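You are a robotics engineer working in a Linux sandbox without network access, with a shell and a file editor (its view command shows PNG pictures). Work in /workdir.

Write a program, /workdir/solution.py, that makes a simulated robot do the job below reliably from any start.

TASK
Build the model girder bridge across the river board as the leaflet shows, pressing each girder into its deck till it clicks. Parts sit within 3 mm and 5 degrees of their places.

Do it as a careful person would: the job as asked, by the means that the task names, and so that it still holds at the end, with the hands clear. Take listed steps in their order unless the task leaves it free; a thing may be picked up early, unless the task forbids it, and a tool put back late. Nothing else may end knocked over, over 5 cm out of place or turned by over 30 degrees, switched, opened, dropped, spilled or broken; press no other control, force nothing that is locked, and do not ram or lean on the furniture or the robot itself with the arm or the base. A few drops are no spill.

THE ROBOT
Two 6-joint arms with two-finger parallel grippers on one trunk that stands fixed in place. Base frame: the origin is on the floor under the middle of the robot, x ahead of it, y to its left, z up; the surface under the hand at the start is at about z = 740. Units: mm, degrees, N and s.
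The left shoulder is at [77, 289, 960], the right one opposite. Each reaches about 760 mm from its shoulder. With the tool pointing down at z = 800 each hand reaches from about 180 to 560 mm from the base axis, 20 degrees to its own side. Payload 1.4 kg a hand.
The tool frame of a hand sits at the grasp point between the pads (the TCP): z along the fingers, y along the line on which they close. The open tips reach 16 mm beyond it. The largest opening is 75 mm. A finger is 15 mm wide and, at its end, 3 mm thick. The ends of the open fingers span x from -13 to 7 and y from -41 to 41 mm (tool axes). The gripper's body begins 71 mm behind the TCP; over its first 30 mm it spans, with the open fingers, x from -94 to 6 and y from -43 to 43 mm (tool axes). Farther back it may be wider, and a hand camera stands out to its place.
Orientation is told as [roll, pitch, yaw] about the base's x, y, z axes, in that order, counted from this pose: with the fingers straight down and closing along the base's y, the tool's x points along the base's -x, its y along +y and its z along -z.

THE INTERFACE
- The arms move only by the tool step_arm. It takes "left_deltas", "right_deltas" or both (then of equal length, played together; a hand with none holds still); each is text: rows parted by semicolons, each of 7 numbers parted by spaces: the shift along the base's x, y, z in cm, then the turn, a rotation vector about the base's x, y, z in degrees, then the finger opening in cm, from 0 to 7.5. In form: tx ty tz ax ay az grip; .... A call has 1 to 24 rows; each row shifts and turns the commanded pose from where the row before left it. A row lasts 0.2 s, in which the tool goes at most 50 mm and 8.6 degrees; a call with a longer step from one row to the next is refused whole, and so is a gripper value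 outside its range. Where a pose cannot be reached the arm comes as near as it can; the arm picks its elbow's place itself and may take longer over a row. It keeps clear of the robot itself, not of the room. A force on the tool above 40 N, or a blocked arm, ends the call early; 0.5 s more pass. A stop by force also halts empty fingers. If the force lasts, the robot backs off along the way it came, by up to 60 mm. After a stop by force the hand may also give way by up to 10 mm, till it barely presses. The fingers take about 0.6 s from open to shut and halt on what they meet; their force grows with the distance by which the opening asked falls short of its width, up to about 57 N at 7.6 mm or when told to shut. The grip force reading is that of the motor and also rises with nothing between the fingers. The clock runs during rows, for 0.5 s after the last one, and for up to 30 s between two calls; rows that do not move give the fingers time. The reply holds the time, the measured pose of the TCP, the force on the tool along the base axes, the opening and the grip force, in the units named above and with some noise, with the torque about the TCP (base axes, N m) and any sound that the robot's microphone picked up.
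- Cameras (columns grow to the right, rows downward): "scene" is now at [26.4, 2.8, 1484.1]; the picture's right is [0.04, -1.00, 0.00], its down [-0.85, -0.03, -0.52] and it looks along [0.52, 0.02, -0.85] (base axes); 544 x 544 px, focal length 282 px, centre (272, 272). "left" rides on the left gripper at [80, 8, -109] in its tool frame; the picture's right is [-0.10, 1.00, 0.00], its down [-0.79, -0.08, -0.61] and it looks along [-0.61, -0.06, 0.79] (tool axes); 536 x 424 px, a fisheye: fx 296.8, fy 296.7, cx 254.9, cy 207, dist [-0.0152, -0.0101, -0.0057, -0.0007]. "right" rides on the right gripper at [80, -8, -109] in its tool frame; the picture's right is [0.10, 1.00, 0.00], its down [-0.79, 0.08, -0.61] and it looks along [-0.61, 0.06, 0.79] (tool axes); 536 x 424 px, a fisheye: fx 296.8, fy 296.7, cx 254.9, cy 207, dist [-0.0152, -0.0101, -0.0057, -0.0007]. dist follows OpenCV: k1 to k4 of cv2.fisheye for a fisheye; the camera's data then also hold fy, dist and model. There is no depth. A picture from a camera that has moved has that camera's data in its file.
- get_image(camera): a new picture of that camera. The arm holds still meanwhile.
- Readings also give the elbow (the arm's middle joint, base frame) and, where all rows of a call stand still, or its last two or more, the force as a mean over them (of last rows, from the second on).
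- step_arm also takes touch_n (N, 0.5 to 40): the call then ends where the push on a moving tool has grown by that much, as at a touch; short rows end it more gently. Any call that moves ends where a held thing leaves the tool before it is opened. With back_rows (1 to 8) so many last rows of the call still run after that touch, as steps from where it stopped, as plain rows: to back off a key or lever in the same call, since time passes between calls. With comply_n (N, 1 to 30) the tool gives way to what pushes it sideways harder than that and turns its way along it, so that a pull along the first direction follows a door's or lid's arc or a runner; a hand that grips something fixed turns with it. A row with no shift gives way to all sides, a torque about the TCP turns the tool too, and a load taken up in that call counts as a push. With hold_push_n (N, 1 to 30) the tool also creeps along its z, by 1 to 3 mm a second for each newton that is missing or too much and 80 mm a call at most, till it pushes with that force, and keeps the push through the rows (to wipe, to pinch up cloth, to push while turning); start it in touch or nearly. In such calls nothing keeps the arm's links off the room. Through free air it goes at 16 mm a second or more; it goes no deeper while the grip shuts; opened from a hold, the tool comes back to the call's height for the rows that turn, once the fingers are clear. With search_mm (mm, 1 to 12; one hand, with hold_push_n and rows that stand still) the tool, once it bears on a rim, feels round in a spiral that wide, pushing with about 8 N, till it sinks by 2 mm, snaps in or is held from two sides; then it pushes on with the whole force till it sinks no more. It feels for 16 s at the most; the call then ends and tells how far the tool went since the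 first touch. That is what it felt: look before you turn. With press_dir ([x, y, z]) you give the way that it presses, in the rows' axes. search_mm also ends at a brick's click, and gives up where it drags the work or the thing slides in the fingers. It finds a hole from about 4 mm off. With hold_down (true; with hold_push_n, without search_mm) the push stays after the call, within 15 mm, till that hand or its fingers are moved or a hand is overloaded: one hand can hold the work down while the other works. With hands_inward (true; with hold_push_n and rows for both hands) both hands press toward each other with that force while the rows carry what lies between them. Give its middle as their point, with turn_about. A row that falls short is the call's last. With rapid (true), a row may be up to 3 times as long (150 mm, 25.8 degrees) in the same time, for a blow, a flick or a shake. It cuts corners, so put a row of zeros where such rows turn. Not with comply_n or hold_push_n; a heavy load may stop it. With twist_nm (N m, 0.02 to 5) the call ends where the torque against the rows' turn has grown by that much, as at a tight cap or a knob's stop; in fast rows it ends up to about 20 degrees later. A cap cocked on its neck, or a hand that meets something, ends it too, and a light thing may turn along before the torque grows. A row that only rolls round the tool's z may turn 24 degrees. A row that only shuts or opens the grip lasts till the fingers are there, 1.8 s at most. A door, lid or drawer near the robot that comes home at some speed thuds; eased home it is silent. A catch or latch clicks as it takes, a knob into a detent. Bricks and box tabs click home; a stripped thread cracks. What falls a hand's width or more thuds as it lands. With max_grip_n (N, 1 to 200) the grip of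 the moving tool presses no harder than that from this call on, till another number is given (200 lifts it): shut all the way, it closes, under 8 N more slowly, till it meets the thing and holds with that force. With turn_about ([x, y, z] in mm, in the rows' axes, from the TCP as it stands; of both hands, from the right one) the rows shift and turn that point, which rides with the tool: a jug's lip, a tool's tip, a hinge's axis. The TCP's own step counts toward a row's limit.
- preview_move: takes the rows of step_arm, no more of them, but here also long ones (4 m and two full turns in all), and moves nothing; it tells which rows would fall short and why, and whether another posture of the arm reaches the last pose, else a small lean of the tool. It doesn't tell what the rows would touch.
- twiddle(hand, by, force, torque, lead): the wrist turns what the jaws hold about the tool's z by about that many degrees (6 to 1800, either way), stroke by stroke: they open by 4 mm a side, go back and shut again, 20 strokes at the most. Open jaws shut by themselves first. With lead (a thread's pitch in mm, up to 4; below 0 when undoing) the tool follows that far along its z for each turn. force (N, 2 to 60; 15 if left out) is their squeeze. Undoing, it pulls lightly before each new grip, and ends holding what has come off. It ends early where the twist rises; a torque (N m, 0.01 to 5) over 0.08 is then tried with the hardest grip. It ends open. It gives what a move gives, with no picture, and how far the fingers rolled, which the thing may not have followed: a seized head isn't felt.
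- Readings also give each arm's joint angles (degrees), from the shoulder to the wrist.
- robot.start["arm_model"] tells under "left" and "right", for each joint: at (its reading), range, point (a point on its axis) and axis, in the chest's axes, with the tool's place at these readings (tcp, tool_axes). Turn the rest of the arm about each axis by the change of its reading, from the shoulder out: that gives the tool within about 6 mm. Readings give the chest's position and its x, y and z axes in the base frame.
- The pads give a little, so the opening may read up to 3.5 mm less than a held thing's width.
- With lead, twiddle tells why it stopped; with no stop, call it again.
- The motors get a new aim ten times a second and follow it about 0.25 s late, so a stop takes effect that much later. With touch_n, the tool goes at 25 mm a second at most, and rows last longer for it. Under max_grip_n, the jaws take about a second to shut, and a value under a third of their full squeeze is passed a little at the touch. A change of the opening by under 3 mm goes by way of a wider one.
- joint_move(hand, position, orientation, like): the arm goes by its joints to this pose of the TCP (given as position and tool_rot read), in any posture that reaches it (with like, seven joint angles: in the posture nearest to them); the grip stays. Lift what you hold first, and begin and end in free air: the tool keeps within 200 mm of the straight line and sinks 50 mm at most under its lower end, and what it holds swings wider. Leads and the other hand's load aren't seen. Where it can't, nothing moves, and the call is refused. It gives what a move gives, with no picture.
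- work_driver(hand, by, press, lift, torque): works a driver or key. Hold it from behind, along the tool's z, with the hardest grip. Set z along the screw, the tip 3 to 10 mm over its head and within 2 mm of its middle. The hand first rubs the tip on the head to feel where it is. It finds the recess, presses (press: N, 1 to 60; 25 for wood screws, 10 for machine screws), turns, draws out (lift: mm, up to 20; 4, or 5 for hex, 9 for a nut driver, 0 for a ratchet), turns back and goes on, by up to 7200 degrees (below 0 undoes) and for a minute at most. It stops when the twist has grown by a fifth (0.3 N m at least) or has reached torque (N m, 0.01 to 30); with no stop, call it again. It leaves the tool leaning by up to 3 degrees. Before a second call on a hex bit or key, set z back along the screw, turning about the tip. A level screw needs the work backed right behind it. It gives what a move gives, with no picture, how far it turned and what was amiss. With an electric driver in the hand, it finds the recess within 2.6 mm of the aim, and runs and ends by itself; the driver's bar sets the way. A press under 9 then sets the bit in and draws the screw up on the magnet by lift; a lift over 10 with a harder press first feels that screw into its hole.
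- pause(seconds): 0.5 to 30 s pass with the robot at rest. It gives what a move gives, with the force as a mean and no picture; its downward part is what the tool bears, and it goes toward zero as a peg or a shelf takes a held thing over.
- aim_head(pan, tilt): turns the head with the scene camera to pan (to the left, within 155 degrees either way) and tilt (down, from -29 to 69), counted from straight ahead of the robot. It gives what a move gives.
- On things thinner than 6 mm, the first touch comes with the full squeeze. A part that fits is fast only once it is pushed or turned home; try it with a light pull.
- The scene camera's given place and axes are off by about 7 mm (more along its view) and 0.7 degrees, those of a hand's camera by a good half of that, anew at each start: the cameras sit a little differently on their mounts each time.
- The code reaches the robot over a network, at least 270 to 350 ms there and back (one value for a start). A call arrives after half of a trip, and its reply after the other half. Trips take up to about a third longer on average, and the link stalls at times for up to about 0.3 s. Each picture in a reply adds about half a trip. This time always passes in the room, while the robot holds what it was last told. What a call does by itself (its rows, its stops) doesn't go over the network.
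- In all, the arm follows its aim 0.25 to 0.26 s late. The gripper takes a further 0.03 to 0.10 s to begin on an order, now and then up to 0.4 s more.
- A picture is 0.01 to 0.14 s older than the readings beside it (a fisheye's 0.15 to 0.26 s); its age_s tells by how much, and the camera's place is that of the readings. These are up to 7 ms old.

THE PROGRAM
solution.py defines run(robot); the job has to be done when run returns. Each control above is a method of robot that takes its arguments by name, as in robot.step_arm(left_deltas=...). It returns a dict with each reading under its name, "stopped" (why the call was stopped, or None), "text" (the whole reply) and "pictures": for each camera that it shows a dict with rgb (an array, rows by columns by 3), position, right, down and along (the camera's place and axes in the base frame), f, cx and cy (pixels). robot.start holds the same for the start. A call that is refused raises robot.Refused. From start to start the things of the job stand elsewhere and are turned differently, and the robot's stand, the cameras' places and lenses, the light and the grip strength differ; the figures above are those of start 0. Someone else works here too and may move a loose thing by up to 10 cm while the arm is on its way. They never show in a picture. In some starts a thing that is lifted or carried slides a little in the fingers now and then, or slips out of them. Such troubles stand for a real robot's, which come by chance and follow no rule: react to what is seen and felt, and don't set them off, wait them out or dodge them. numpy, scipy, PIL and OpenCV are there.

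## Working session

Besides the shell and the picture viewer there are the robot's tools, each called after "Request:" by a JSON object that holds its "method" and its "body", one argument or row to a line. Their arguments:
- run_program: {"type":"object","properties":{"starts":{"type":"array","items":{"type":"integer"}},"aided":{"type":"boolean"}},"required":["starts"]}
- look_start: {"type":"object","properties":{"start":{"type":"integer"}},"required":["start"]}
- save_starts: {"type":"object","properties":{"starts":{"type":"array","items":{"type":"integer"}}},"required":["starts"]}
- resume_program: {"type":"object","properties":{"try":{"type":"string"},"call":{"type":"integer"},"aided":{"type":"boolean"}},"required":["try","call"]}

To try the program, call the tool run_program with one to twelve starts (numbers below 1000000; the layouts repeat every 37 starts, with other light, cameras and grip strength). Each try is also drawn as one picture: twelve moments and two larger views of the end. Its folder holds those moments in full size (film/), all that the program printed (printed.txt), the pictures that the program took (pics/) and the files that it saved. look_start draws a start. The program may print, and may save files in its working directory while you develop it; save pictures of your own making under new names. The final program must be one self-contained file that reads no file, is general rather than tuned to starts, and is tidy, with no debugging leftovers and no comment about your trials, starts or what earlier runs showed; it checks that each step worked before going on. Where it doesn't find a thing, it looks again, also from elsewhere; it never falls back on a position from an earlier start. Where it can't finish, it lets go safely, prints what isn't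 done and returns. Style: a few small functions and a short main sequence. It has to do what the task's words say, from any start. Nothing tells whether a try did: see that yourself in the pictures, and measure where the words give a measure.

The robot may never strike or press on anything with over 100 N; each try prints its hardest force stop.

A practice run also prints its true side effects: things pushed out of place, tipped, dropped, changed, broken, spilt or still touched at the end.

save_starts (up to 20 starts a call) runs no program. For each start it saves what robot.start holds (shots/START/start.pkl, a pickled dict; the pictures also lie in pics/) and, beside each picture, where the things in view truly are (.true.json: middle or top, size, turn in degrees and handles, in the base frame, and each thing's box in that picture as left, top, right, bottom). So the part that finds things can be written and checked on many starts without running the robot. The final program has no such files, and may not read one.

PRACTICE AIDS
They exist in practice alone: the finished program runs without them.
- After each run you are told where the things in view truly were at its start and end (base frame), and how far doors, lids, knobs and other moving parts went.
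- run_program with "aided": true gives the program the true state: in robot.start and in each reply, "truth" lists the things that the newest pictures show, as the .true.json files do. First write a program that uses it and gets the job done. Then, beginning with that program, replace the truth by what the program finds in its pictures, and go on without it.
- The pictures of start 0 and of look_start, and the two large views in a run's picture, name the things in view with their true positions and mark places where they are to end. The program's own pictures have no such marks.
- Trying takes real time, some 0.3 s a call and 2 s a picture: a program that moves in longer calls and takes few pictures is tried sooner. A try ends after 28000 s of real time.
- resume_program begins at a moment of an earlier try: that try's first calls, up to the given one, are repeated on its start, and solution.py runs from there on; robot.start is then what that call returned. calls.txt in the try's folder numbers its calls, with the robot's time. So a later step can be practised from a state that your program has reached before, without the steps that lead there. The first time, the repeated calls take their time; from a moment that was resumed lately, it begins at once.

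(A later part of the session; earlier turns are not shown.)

```bash
cd /workdir && ls runs/044_start1028/ && cat src/50_arms.py && sed -n 596,604p runs/044_start1028/calls.txt | cut -c1-400
```

```text
calls.txt
film
film.png
log.txt
o004.jpg
o007.jpg
o010.jpg
o013.jpg
o016.jpg
o021.jpg
o024.jpg
o027.jpg
o030.jpg
o034.jpg
o038.jpg
o041.jpg
o044.jpg
o048.jpg
o050.jpg
o052.jpg
o054.jpg
o056.jpg
o058.jpg
o060.jpg
o062.jpg
o064.jpg
o066.jpg
o068.jpg
o070.jpg
o072.jpg
o074.jpg
o076.jpg
o078.jpg
o080.jpg
o086.jpg
o089.jpg
o092.jpg
o095.jpg
o100.jpg
o105.jpg
o110.jpg
o115.jpg
o120.jpg
o123.jpg
o128.jpg
o131.jpg
o136.jpg
o139.jpg
o142.jpg
o145.jpg
o148.jpg
o151.jpg
o154.jpg
o157.jpg
o160.jpg
o163.jpg
o166.jpg
o171.jpg
o174.jpg
o176.jpg
o181.jpg
o186.jpg
o192.jpg
o194.jpg
o197.jpg
o201.jpg
o204.jpg
o206.jpg
o211.jpg
o216.jpg
o222.jpg
o225.jpg
o228.jpg
o233.jpg
o236.jpg
o238.jpg
o243.jpg
o248.jpg
o251.jpg
o254.jpg
o256.jpg
o260.jpg
o263.jpg
o265.jpg
o270.jpg
o275.jpg
o278.jpg
o280.jpg
o283.jpg
o287.jpg
o290.jpg
o292.jpg
o297.jpg
o302.jpg
o305.jpg
o307.jpg
o309.jpg
o313.jpg
o316.jpg
o318.jpg
o323.jpg
o328.jpg
o335.jpg
o337.jpg
o339.jpg
o343.jpg
o351.jpg
o354.jpg
o359.jpg
o361.jpg
o363.jpg
o367.jpg
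o373.jpg
o375.jpg
o376.jpg
o381.jpg
o386.jpg
o392.jpg
o395.jpg
o397.jpg
o402.jpg
o408.jpg
o410.jpg
o411.jpg
o416.jpg
o421.jpg
o427.jpg
o429.jpg
o431.jpg
o440.jpg
o443.jpg
o446.jpg
o448.jpg
o462.jpg
o464.jpg
o465.jpg
o470.jpg
o473.jpg
o474.jpg
o479.jpg
o485.jpg
o492.jpg
o494.jpg
o496.jpg
o506.jpg
o508.jpg
o509.jpg
o514.jpg
o520.jpg
o526.jpg
o528.jpg
o531.jpg
o536.jpg
o538.jpg
o540.jpg
o542.jpg
o544.jpg
o546.jpg
o548.jpg
o550.jpg
o556.jpg
o558.jpg
o560.jpg
o570.jpg
o572.jpg
o573.jpg
o578.jpg
o584.jpg
o590.jpg
o592.jpg
o596.jpg
o606.jpg
o617.jpg
o628.jpg
o639.jpg
o650.jpg
o665.jpg
o668.jpg
o674.jpg
o676.jpg
o679.jpg
o687.jpg
o696.jpg
o705.jpg
o714.jpg
o723.jpg
pics
printed.txt
solution.py
start.pkl
steps.pkl
views.pkl
# ---------------------------------------------------------------- the arms

AXES = 'zyyyzx'
LINKS = (0, 0, 0), (20, 0, 0), (0, 0, 264), (245, 0, 60), (74, 0, 0), (0, 0, 0)
FLANGE = pose((166.3, 0, -44), spin('y', 90))
LIMITS = np.array([(-140, -80, -58, -83, -83, -113), (140, 110, 83, 83, 83, 113)])
STIFFNESS = np.array([5, 7, 7, .26, .27, .2]) * 1000
WOBBLE = np.array([.15, .2, .2, .35, .35, .35])


@lru_cache(64)
def chain(*joints):
    """The frames of the joints and of the tool, counted from the arm's foot."""
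    frames = [np.eye(4)]
    for axis, link, angle in zip(AXES, LINKS, joints):
        frames.append(frames[-1] @ pose(link, spin(axis, angle)))
    return frames[1:] + [frames[-1] @ FLANGE]


def solve(tools):
    """The joint angles for tool poses counted from the arm's foot. Out of reach, the elbow is straight."""
    row_x, row_y, row_z, _ = np.moveaxis(tools @ inv(FLANGE), (-2, -1), (0, 1))
    pan = np.arctan2(row_y[3], row_x[3])
    ahead, aside = np.cos(pan) * row_x + np.sin(pan) * row_y, np.cos(pan) * row_y - np.sin(pan) * row_x
    pitch = np.arctan2(-row_z[0], ahead[0])
    out, up = ahead[3] - 20 - 74 * np.cos(pitch), row_z[3] + 74 * np.sin(pitch)
    upper, fore = 264, np.hypot(245, 60)
    bend = np.arccos(np.clip((out ** 2 + up ** 2 - upper ** 2 - fore ** 2) / (2 * upper * fore), -1, 1))
    shoulder = np.arctan2(out, up) - np.arctan2(fore * np.sin(bend), upper + fore * np.cos(bend))
    elbow = bend - np.arctan2(245, 60)
    wrist = pitch - shoulder - elbow, np.arcsin(np.clip(aside[0], -1, 1)), np.arctan2(-aside[2], aside[1])
    return np.degrees(np.stack([pan, shoulder, elbow, *wrist], -1))


def feasible(joints):
    """Joint angles within what the arm can do. Too straight an elbow is bent so that the hand only falls short."""
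    excess = np.maximum(LIMITS[0, 2] - 3 - joints[..., 2:3], 0)
    return np.clip(joints + excess * (0, -.49, 1, -.51, 0, 0), LIMITS[0] - 3, LIMITS[1] + 3)


def stride(start, end, pace):
    """How many rows it takes from one pose to the other, at so many mm a row."""
    return (norm(gap(start, end).reshape(2, 3), axis=1) / (pace, 7.6)).max()


def clearance(points, bodies):
    """How far each set of points keeps from the table and from the bodies, up to 30 mm."""
    result = np.minimum(points[..., 2] - TABLE, 30)
    for body in bodies:
        result = np.minimum(result, distance(carry(inv(body.pose()), points), body.solids))
    return result.min(-1)


def load_points(tools, points):
    return points @ tools[:, :3, :3].mT + tools[:, None, :3, 3]


def hand_points(tools, opening):
    """Points all over the hand, for each of the tool poses."""
    return load_points(tools, HAND_SKIN + HAND_JAWS * np.reshape(opening, (-1, 1, 1)))


def hand_room(tools, opening, bodies):
    """The clearance of the hand in each pose. Girders could pass between its points, so theirs are tried as well."""
    girders = [carry(body.pose(), body.points[::11]) for body in bodies if body.name == 'girder']
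    points = np.vstack([np.zeros(3), *girders])
    inside = distance((points - tools[:, None, :3, 3]) @ tools[:, :3, :3], hand_shape(0)[12:]).min(1)
    return np.minimum(inside, clearance(hand_points(tools, opening), bodies))


class Arm(Frame):
    """The true pose of a hand: the joint readings plus the errors of the arm's mount and of its joints."""

    def __init__(self, world, robot, name, side):
        self.robot, self.name, self.side = robot, name, side
        self.foot = pose((60, 300 * side, 960))
        mount = Frame(world, None, self.foot, (4, 4, 4, 1.2, 1.2, 1.2))
        super().__init__(world, mount, np.zeros(18), np.r_[[2] * 6, WOBBLE, [.6] * 6])
        self.hand = Body(world, 'hand', hand_shape(75), self)
        self.links = [Body(world, 'link', solids, self) for solids in link_shapes()]
        self.joints = self.held = self.other = None
        self.read(robot.start)
        self.rest, self.opening, self.engaged = self.joints, 75, False
        self.bracket = inv(self.foot @ chain(*self.joints)[-1]) @ camera_pose(robot.start['pictures'][name])
        self.camera = Camera(world, self, self.bracket, (3, 3, 4, .4, .4, .4))

    @staticmethod
    def blend(joints):
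        """How the unknowns add up to each joint's error: one part is fixed, one wanders and one goes with the roll."""
        roll = np.radians(joints[5])
        return np.hstack([np.eye(6), np.eye(6), np.kron([np.sin(roll), np.cos(roll)], np.eye(6)[:, 3:])])

    def frames(self):
        return self.parent.pose() @ chain(*self.joints + self.blend(self.joints) @ self.local)

    def pose(self):
        return self.frames()[-1]

    def screws(self):
        return np.array([adjoint(frame)[:, 3 + 'xyz'.index(axis)] for frame, axis in zip(self.frames(), AXES)]).T

    def motions(self):
        return self.screws() @ self.blend(self.joints)

    def correct(self, change):
        self.local = self.local + change

    def note(self, reading):
        """Takes in a read tool pose. The farther the joints have gone, the less of their wandering is known."""
        joints = solve(inv(self.foot) @ reading)
        if self.joints is not None:
            travel = np.abs(joints - self.joints)
            kept, slot, cov = np.exp(-(travel + travel.mean()) / 20), self.slot[6:12], self.world.cov
            self.local = self.local * np.r_[np.ones(6), kept, np.ones(6)]
            cov[slot] *= kept[:, None]
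            cov[:, slot] *= kept
            cov[slot, slot] += (1 - kept ** 2) * WOBBLE ** 2
        self.joints = joints

    def read(self, reply):
        self.note(pose(reply[self.name + '_position'], spin('xyz', reply[self.name + '_tool_rot']) @ DOWN))
        self.width, self.force = reply[self.name + '_grip_width'], np.array(reply[self.name + '_ft_force'])
        self.hand.solids, frames = hand_shape(round(self.width)), chain(*self.joints)
        for link, frame in zip(self.links, frames[2:]):
            link.local = inv(frames[-1]) @ frame

    def readings_at(self, tools):
        """The joint readings at which the tool truly has these poses."""
        joints = solve(inv(self.parent.pose()) @ tools)
        roll = np.radians(joints[..., 5:])
        fixed, wandering, sine, cosine = np.split(self.local, (6, 12, 15))
        return joints - fixed - wandering - np.sin(roll) * np.r_[0, 0, 0, sine] - np.cos(roll) * np.r_[0, 0, 0, cosine]

    def joints_for(self, tools):
        """The same for poses to go to. A wrist sent far beyond its limits would swing the hand astray."""
        joints = self.readings_at(tools)
        if (np.abs(joints[..., 3:]) > LIMITS[1, 3:] + 8).any():
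            raise Trouble(f'the {self.name} wrist cannot turn so far')
        return joints

    def margin(self, tools):
        joints = self.readings_at(tools)
        return np.minimum(joints - LIMITS[0], LIMITS[1] - joints).min(-1)

    def rows(self, tools):
        rows = [np.r_[gap(a, b), self.opening] / (10, 10, 10, 1, 1, 1, 10) for a, b in zip(tools, tools[1:])]
        return {self.name + '_deltas': ';'.join(' '.join(f'{value:.4f}' for value in row) for row in rows)}

    def play(self, way, **options):
        """Sends the command along a list of joint angles."""
        tools, way = [chain(*self.rest)[-1]], feasible(np.array(way))
        for start, end in zip([self.rest, *way], [*way, way[-1]]):
            count = int(stride(tools[-1], chain(*end)[-1], 45)) + 1
            tools += [chain(*joints)[-1] for joints in np.linspace(start, end, count + 1)[1:]]
        self.rest = way[-1]
        for first in range(0, len(tools) - 1, 24):
            reply = self.robot.step_arm(**self.rows(tools[first:first + 25]), **options)
            self.world.read(reply)
            if reply['stopped'] or 'out of reach' in reply['text']:
                self.rest = self.joints
                raise Trouble(f'the {self.name} arm was {reply["stopped"] or "sent out of reach"}')

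    def way(self, goal, count, arch=(0, 0, 0)):
        """Joint angles that ease from the present command to the goal, in an arch that keeps off the robot's body."""
        phase = np.pi * np.arange(count + 1)[:, None] / count
        joints = self.rest + (goal - self.rest) * (1 - np.cos(phase)) / 2
        tools = pose(np.sin(phase) * arch) @ np.array([chain(*each)[-1] for each in joints])
        tools[:, 0, 3] = np.maximum(tools[:, 0, 3], min(*tools[[0, -1], 0, 3], 340))
        return feasible(solve(tools[1:]))

    def go(self, goal, arch=(0, 0, 0), pace=40):
        goal = feasible(goal)
        tools = [chain(*joints)[-1] for joints in self.way(goal, 20, arch)]
        self.play(self.way(goal, int(21 * max(stride(a, b, pace) for a, b in zip(tools, tools[1:]))) + 1, arch))

    def reach(self, tool):
        """A short move that allows for the lag that the arm now has behind its command."""
        self.go(self.joints_for(tool) + self.rest - self.joints, pace=20)

    def relax(self):
        """Takes the command back to where the arm is, so that it presses no more."""
        self.go(self.joints, pace=20)
        self.rest = self.joints

    def arrive(self):
        """Counts further moves from where the arm has come to rest. A wrist that was held up is first relaxed."""
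        if np.abs(self.rest - self.joints)[3:].max() > 3.5:
            self.relax()
        self.rest = self.joints

    def feel(self):
        """Makes sure that the hand is free: the large joints bear no more than their friction."""
        if np.abs(self.strain(self.pose()[:3, 3], self.force)[:3]).max() > .65:
            raise Trouble(f'the {self.name} hand bears on something')

    def move(self, tool, within=2):
        """A short move through free air, repeated against sag and friction till the fingertips are there."""
        for _ in range(4):
            self.reach(tool)
            self.feel()
            miss = gap(self.pose(), tool)
            if norm(miss[:3]) + .7 * norm(miss[3:]) < within:
                break
        self.arrive()

    def slide(self, tool):
        """A straight move through free air."""
        start, change = self.pose(), gap(self.pose(), tool)
        count = int(norm(change[:3]) / 12) + 1
        tools = [pose(start[:3, 3] + change[:3] * share, twist(change * share)[:3, :3] @ start[:3, :3])
                 for share in np.arange(1, count + 1) / count]
        self.play(self.joints_for(np.array(tools)) + self.rest - self.joints)
        self.feel()
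        self.arrive()

    def obstacles(self):
        return self.world.obstacles() + [body for body in self.world.bodies() if body.parent is self.other]

    def lack(self, way):
        """By how much the hand and its load come nearer to things along a way than they should."""
        others, share, errors = self.obstacles(), np.linspace(0, 1, len(way)), self.blend(way[-1]) @ self.local
        load = carry(self.held.local, self.held.points[::3]) if self.held else np.zeros((1, 3))
        tools = self.parent.pose() @ np.array([chain(*joints + errors)[-1] for joints in way])
        rooms = hand_room(tools, max(self.width, self.opening), others)
        rooms = np.minimum(rooms, clearance(load_points(tools, load), others))
        wanted = np.minimum(22, np.minimum(rooms[0] + 80 * share, rooms[-1] + 80 - 80 * share))
        return (wanted - rooms).max()

    def passes(self, way):
        """Asks the robot whether it could follow a way."""
        tools = [chain(*joints)[-1] for joints in [self.rest, *way]]
        return 'fall short' not in self.robot.preview_move(**self.rows(tools))['text']

    def arches(self, goal, lowest):
        """The arches toward a goal, the best first: the small ones that clear everything, then those that nearly do."""
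        arches = grid((0, -50, -120, 60), (0, 90 * self.side), (0, 30, 60, 100, 150, 210))
        narrow = []
        for arch in arches[np.argsort(norm(arches, axis=1))] + (0, 0, lowest):
            narrow.append((self.lack(self.way(goal, 32, arch)), *arch))
            if narrow[-1][0] < 4:
                yield narrow.pop()[1:]
        yield from (arch for lack, *arch in sorted(narrow) if lack < 25)

    def swing(self, *tools):
        """A long move to the first of the poses to which there is a clear way."""
        for tool in tools:
            goal = feasible(self.joints_for(tool))
            for arch in itertools.islice(self.arches(goal, min(norm(gap(self.pose(), tool)[:3]) / 6, 40)), 6):
                if self.passes(self.way(goal, 24, arch)):
                    self.go(goal, arch)
                    self.arrive()
                    return
        raise Trouble(f'the {self.name} arm finds no way')

    def grip(self, opening, force=200):
        self.opening = min(opening, 75)
        self.play([self.rest] * 4, max_grip_n=force)

    def grips(self, part, grasp):
        width = part.kind.widths[grasp]
        return max(width - 5, 1) < self.width < width + 3

    def holds(self):
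        return bool(self.held) and self.grips(self.held, self.held.grasp)

    def strain(self, point, force):
        """How far the joints give way under a force that the hand exerts at a point."""
        screws = self.screws()
        return (np.degrees(screws[:3].T) + np.cross(screws[3:].T, point)) @ force / STIFFNESS
596 1149.7 s get_image
597 1151.9 s step_arm
598 1153.9 s step_arm
599 1155.5 s step_arm
600 1156.0 s preview_move
601 1161.8 s step_arm
602 1166.2 s step_arm
603 1166.7 s preview_move
604 1172.5 s step_arm
```

```bash
cd /workdir && ls runs/044_start1028/pics | tail -40 | head -40; ls runs/044_start1028/film
```

```text
634_left.json
634_left.png
640_left.json
640_left.png
647_right.json
647_right.png
649_right.json
649_right.png
653_right.json
653_right.png
663_left.json
663_left.png
675_left.json
675_left.png
686_left.json
686_left.png
698_left.json
698_left.png
709_left.json
709_left.png
725_right.json
725_right.png
728_right.json
728_right.png
734_left.json
734_left.png
736_left.json
736_left.png
739_left.json
739_left.png
748_right.json
748_right.png
757_right.json
757_right.png
766_right.json
766_right.png
775_right.json
775_right.png
785_right.json
785_right.png
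00_0s.png
01_51s.png
02_84s.png
03_136s.png
04_224s.png
05_355s.png
06_496s.png
07_688s.png
08_857s.png
09_1066s.png
10_1248s.png
11_1491s.png
```

```bash
cd /workdir && python dev/m.py 44.1028 578 584 596 606 && cat src/70_plan.py src/80_skills.py
```

```text
# ---------------------------------------------------------------- planning

def hold_costs(site, part, places, back=50):
    """The cost of holding a part, for each arm, each of the places and each grasp."""
    tools = places[:, None] @ part.kind.grasps
    costs = np.array([effort(arm, tools, back) for arm in site.arms])
    costs += np.maximum(TABLE + 105 - (tools @ site.arms[0].bracket)[..., 2, 3], 0) / 8
    able = costs.min(0) < np.inf
    openings = np.broadcast_to(part.kind.openings, able.shape)[able]
    for way in 0, 40:
        room = hand_room(backed(tools[able], way), openings, site.obstacles(part))
        costs[:, able] += np.where(room > -3, 5 * np.exp(-np.abs(room) / 4) - 10 * np.minimum(room, 0), np.inf)
    return costs


def meeting_costs(site, part, places):
    """The same for a handover, where each wrist should keep to its own side."""
    wrists = backed(places[:, None] @ part.kind.grasps, 170)[..., 1, 3]
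    return hold_costs(site, part, places) + [np.maximum(90 - arm.side * wrists, 0) / 8 for arm in site.arms]


class Route:
    """The best ways to bring a part to its seat: straight, by a rest on the water, or from hand to hand.

    For each arm and grasp, `options` has the cost of the remaining way by each stop, and `onward` the least of them.
    """

    def __init__(self, site, part, base, seat):
        kind, river = part.kind, site.river.pose()
        seats = np.array([seat @ flat(0, 0, 0, turn) for turn in kind.turns])
        rests = np.array([flat(-20, y, 20, yaw) for y, yaw in grid((-90, 90), range(0, 360, 30))])
        rests = rests if kind.name in MASONRY else rests[:0]
        tilts = [(0, 0), (0, -90), (0, 90)] + [(-90, 0), (90, 0)] * (kind.name == 'deck')
        turns = np.array([(*tilt, yaw) for tilt in tilts for yaw in range(0, 360, 30)])
        meetings = pose((max(river[0, 3] - 150, 340), 0, 890), spin('xyz', turns)) @ pose(-part.points.mean(0))
        stops = ('seat', seats), ('rest', rests), ('meeting', meetings)
        self.stops = [(what, place) for what, places in stops for place in places]
        seat = hold_costs(site, part, base.pose() @ seats, 25) + np.where(kind.firm, kind.doubts[:, None], np.inf)
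        rest = hold_costs(site, part, river @ rests)
        meeting = meeting_costs(site, part, meetings) + norm(turns[:, :2], axis=1, keepdims=True) / 30
        self.onward = seat.min(1) + kind.costs
        for _ in range(2):
            retake = (rest + self.onward[:, None]).min((0, 2))[:, None]
            takeover = [[(kind.clash[:, cost < np.inf] + cost[cost < np.inf]).min(1, initial=np.inf) for cost in costs]
                        for costs in (meeting + self.onward[:, None])[::-1]]
            self.options = np.hstack([seat, rest + retake + 10, meeting + takeover + 12])
            self.onward = self.options.min(1) + kind.costs + kind.doubts
# ---------------------------------------------------------------- taking and placing

# How far beside its place, as that is seen, a part is lowered at each try.
SEEKING = np.array([(0, 0)] * 3 + [(0, 2), (0, -2), (2, 0), (-2, 0), (0, 3.5), (0, -3.5), (0, 0)])


def check(site, eyes, *parts, wary=False, lenient=False):
    """Brings the places of the parts up to date by the given hands' cameras.

    If wary, it also looks round for loose parts. If lenient, they may be out of sight.
    """
    if any(arm.held and not arm.holds() for arm in site.arms):
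        raise Trouble(f'the {site.part.name} slipped out of the fingers')
    views = [look(arm) for arm in eyes]
    for part in parts:
        before = part.pose()
        seen = [wary and not part.parent and find(site, view, part, middle_of(part), 110) or see(site, view, part)
                for view in views]
        moved = norm(gap(before, part.pose())[:3]) > 20 and not part.holder()
        if moved or not (any(seen) or lenient or part.seated or part.parent is site.rack):
            raise Trouble(f'the {part.name} is not where it was')


def watch(part):
    """Brings the free hand to where its camera sees the held part from the side."""
    return gaze(part.parent.other, middle_of(part), 250, 30, held=part)


def cheapest(site, part, costs):
    """The arm and the grasp with the least cost."""
    if costs.min() == np.inf:
        raise Trouble(f'the {part.name} cannot be reached')
    side, grasp = part.tried = np.unravel_index(costs.argmin(), costs.shape)
    return site.arms[side], grasp


def guide(site, arm, part, grasp):
    """Guides the open hand onto a part by eye."""
    def tool(way):
        return backed(part.pose() @ part.kind.grasps[grasp], way)

    make_way(arm)
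    arm.opening, arm.engaged = part.kind.openings[grasp], True
    arm.swing(tool(50))
    aims = [site.rack, part] if part.parent is site.rack else [part]
    check(site, [arm], *aims, wary=True)
    for way in 22, 0:
        arm.move(tool(way))
        check(site, [arm], *aims, lenient=not way or bool(part.parent))
    arm.move(tool(0))


def pinch(site, arm, part, grasp):
    guide(site, arm, part, grasp)
    arm.grip(0, part.kind.squeeze)
    if not arm.grips(part, grasp):
        raise Trouble(f'the fingers missed the {part.name}')


def lever_off(arm):
    """Rocks the open hand sideways with a light push, to free a standing part that clings to a finger."""
    tool = raised(arm.pose(), -10)
    for angle in 0, 12, -12, 0:
        arm.go(arm.joints_for(tool @ pose(turn=spin('x', angle))), pace=20)
    arm.relax()


def let_go(arm, clinging=False):
    """Opens the hand and draws it back. Fingers in the lattice of a bracing would wedge there if opened wide."""
    arm.relax()
    arm.held = None
    if arm.world.part.name != 'bracing' or arm.width > 20:
        arm.grip(arm.width + 16)
    elif not arm.opening:
        arm.grip(arm.width + 7)
    if clinging:
        lever_off(arm)
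    tools = [backed(arm.pose(), way) for way in (55, 45, 35, 27)]
    tool = next((tool for tool in tools if arm.margin(tool) > 0), tools[-1])
    if arm.margin(tool) > -8:
        arm.slide(tool)
    arm.engaged = False


def pick(site, part, costs):
    """Takes a part from where it lies, or from the other hand."""
    arm, grasp = cheapest(site, part, costs)
    pinch(site, arm, part, grasp)
    part.attach(arm, 1.5)
    arm.held, part.grasp = part, grasp
    if arm.other.held:
        let_go(arm.other)
    else:
        arm.slide(raised(arm.pose(), 28))
    if part.name != 'girder':
        check(site, [arm], part)


class Landing:
    """The setting down of a held part onto a place on a base."""

    def __init__(self, site, part, base, place, depth):
        self.site, self.part, self.base, self.place, self.depth = site, part, base, place, depth
        self.arm, self.eyes, self.aim = part.parent, [part.parent], np.zeros(2)

    def tool(self, height, aside=(0, 0), tilt=(0, 0)):
        offset = pose((*self.aim + aside, height), spin('xy', tilt))
        return self.base.pose() @ self.place @ offset @ inv(self.part.local)

    def pushing(self, tool, force):
        """The command under which the part, at this tool pose, presses down with a force."""
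        return self.arm.joints_for(tool) + self.arm.strain((tool @ self.part.local)[:3, 3], (0, 0, -force))

    def miss(self, eyes):
        """Looks how far the part is off its place."""
        check(self.site, eyes, *dict.fromkeys([self.site.river, self.base, self.part]))
        return gap(np.eye(4), inv(self.base.pose() @ self.place) @ self.part.pose())

    def approach(self):
        make_way(self.arm)
        self.arm.swing(self.tool(self.depth + 22))
        if self.part.name not in MASONRY:
            self.eyes.insert(0, watch(self.part))
        check(self.site, self.eyes[:1], self.site.river, self.part, wary=True)

    def hover(self, height, *slant):
        self.arm.slide(self.tool(height + 8, *slant))
        self.miss(self.eyes)
        tool = self.tool(0)[None]
        if min(self.arm.margin(tool), hand_room(tool, self.arm.width, self.site.obstacles())) < -5:
            raise Trouble(f'the {self.part.name} has turned in the fingers')
        for above in 4.5, 2, 0:
            self.arm.move(self.tool(height + above, *slant), 99)

    def lower(self, aside):
        self.hover(self.depth + 1.5, aside)
        self.arm.go(self.arm.joints_for(self.tool(-4, aside)), pace=3)

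    def feed(self, side):
        """Lowers a girder lightly: straight, or tilted to a side and drawn along till its tabs catch in their slots."""
        def ease(sign):
            return min(self.arm.margin(self.tool(self.depth + 12, tilt=(0, 5 * sign))), 5)

        side = max(side, -side, key=ease)
        ahead = abs(side) * np.sign(self.part.local[2, 1])
        drag, tilt = 2 * np.array([side, ahead]), np.array([-2.5 * ahead, 5 * side])
        low = self.depth + 2.4 * abs(side)
        self.hover(low + 1.5, -drag, tilt)
        tools = (self.tool(low, -drag, tilt), self.tool(low - 1, 1.5 * drag, tilt),
                 self.tool(self.depth - 2, 1.5 * drag, tilt * (0, 1)), self.tool(self.depth - 3))
        keys = [self.arm.rest] + [self.pushing(tool, 1.7) for tool in tools]
        self.arm.play(np.vstack([np.linspace(a, b, 4 + 2 * abs(side))[1:] for a, b in zip(keys, keys[1:])]))

    def press(self):
        """Presses a girder down, harder and harder, till it clicks or is seen to be all the way down."""
        self.aim = np.zeros(2)
        for force in 3, 7, 14:
            if not self.part.clicked:
                self.arm.go(self.pushing(self.tool(0), force), pace=5)
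        self.part.clicked = self.part.clicked or self.miss(self.eyes[:1])[2] < 1.8

    def settle(self, attempt):
        """One try at getting the part all the way down. A miss shifts the aim of the next."""
        girder = self.part.name == 'girder'
        side, aside = (0, 1, 0, -1)[attempt % 4] * girder, SEEKING[attempt] * (not girder)
        self.feed(side) if girder else self.lower(aside)
        miss = np.zeros(6) if self.part.clicked else self.miss(self.eyes[:1])
        if girder and miss[2] < self.depth - .5:
            self.press()
        elif not side:
            self.aim = np.clip(.6 * (self.aim + aside - miss[:2]), -1.5, 1.5)
        self.arm.relax()
        return self.part.clicked if girder else miss[2] < 2.5

    def release(self):
        """Lets go, and makes sure that the part has stayed behind."""
        arm, part, hold = self.arm, self.part, self.part.local
        part.attach(self.site.river, 1)
        let_go(arm, part.clings)
        try:
            self.miss(self.eyes[:1])
        except Trouble:
            arm.engaged = True
            arm.grip(0, part.kind.squeeze)
            if arm.grips(part, part.grasp):
                arm.held, part.clings = part, part.name in MASONRY
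                part.attach(arm, 3, hold)
            raise


def set_down(site, part, base, place, depth):
    landing = Landing(site, part, base, place, depth)
    landing.approach()
    if not any(landing.settle(attempt) for attempt in range(len(SEEKING))):
        raise Trouble(f'the {part.name} does not go onto its place')
    landing.release()


def hand_over(site, part, route, place):
    giver = part.parent
    make_way(giver)
    giver.swing(place @ inv(part.local))
    check(site, [watch(part)], part)
    costs = meeting_costs(site, part, part.pose()[None])[:, 0] + route.onward + part.kind.clash[part.grasp]
    costs[site.arms.index(giver)] = np.inf
    pick(site, part, costs)


def filled(site, name, base, seat):
    """Whether a part sits right on a seat. If so, it counts as built in from now on."""
    for part in site.parts[name]:
        for turn in part.kind.turns:
            place = base.pose() @ seat @ flat(0, 0, 0, turn)
            miss = gap(place, part.pose())
            near = norm(miss[:2]) < 4.5 and abs(miss[2]) < 2.7 + 3 * part.clicked and norm(miss[3:]) < 4
            if near and part.known and not part.holder() and (part.clicked or name != 'girder'):
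                part.attach(site.river, .3, inv(site.river.pose()) @ place)
                part.seated = True
                return True
    return False


def install(site, name, base, seat):
    """Brings the handiest part of a kind to a seat on a base."""
    def pick_costs(part):
        return hold_costs(site, part, part.pose()[None])[:, 0] + route.onward

    if not any(arm.held for arm in site.arms):
        search(site, site.parts[name])
    if filled(site, name, base, seat):
        return
    parts = [part for part in site.parts[name] if part.known and not (part.seated or part.clicked)]
    if not parts:
        raise Trouble(f'no {name} was found')
    route = Route(site, parts[0], base, seat)
    site.part = part = min(parts, key=lambda part: -1 if part.holder() else pick_costs(part).min())
    if part.parent is site.rack and pick_costs(part).min() > route.onward.min() + 35:
        shift(site, site.rack, max(site.rack.pose()[0, 3] - 28, 400))
        site.part = part
    for _ in range(5):
        if not part.holder():
            pick(site, part, pick_costs(part))
        part.grasp = part.kind.nearest(inv(part.local), part.kind.widths[part.grasp])
        options = route.options[site.arms.index(part.parent), :, part.grasp]
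        stop, place = route.stops[options.argmin()]
        if options.min() == np.inf:
            lay_aside(site, part.parent)
            raise Trouble(f'the {name} has to be taken anew')
        if stop == 'meeting':
            hand_over(site, part, route, place)
        elif stop == 'rest':
            set_down(site, part, site.river, place, 0)
            part.attach(None, 1)
        else:
            set_down(site, part, base, place, part.kind.depth)
            break
    if not filled(site, name, base, seat):
        raise Trouble(f'the {name} does not sit right')
```

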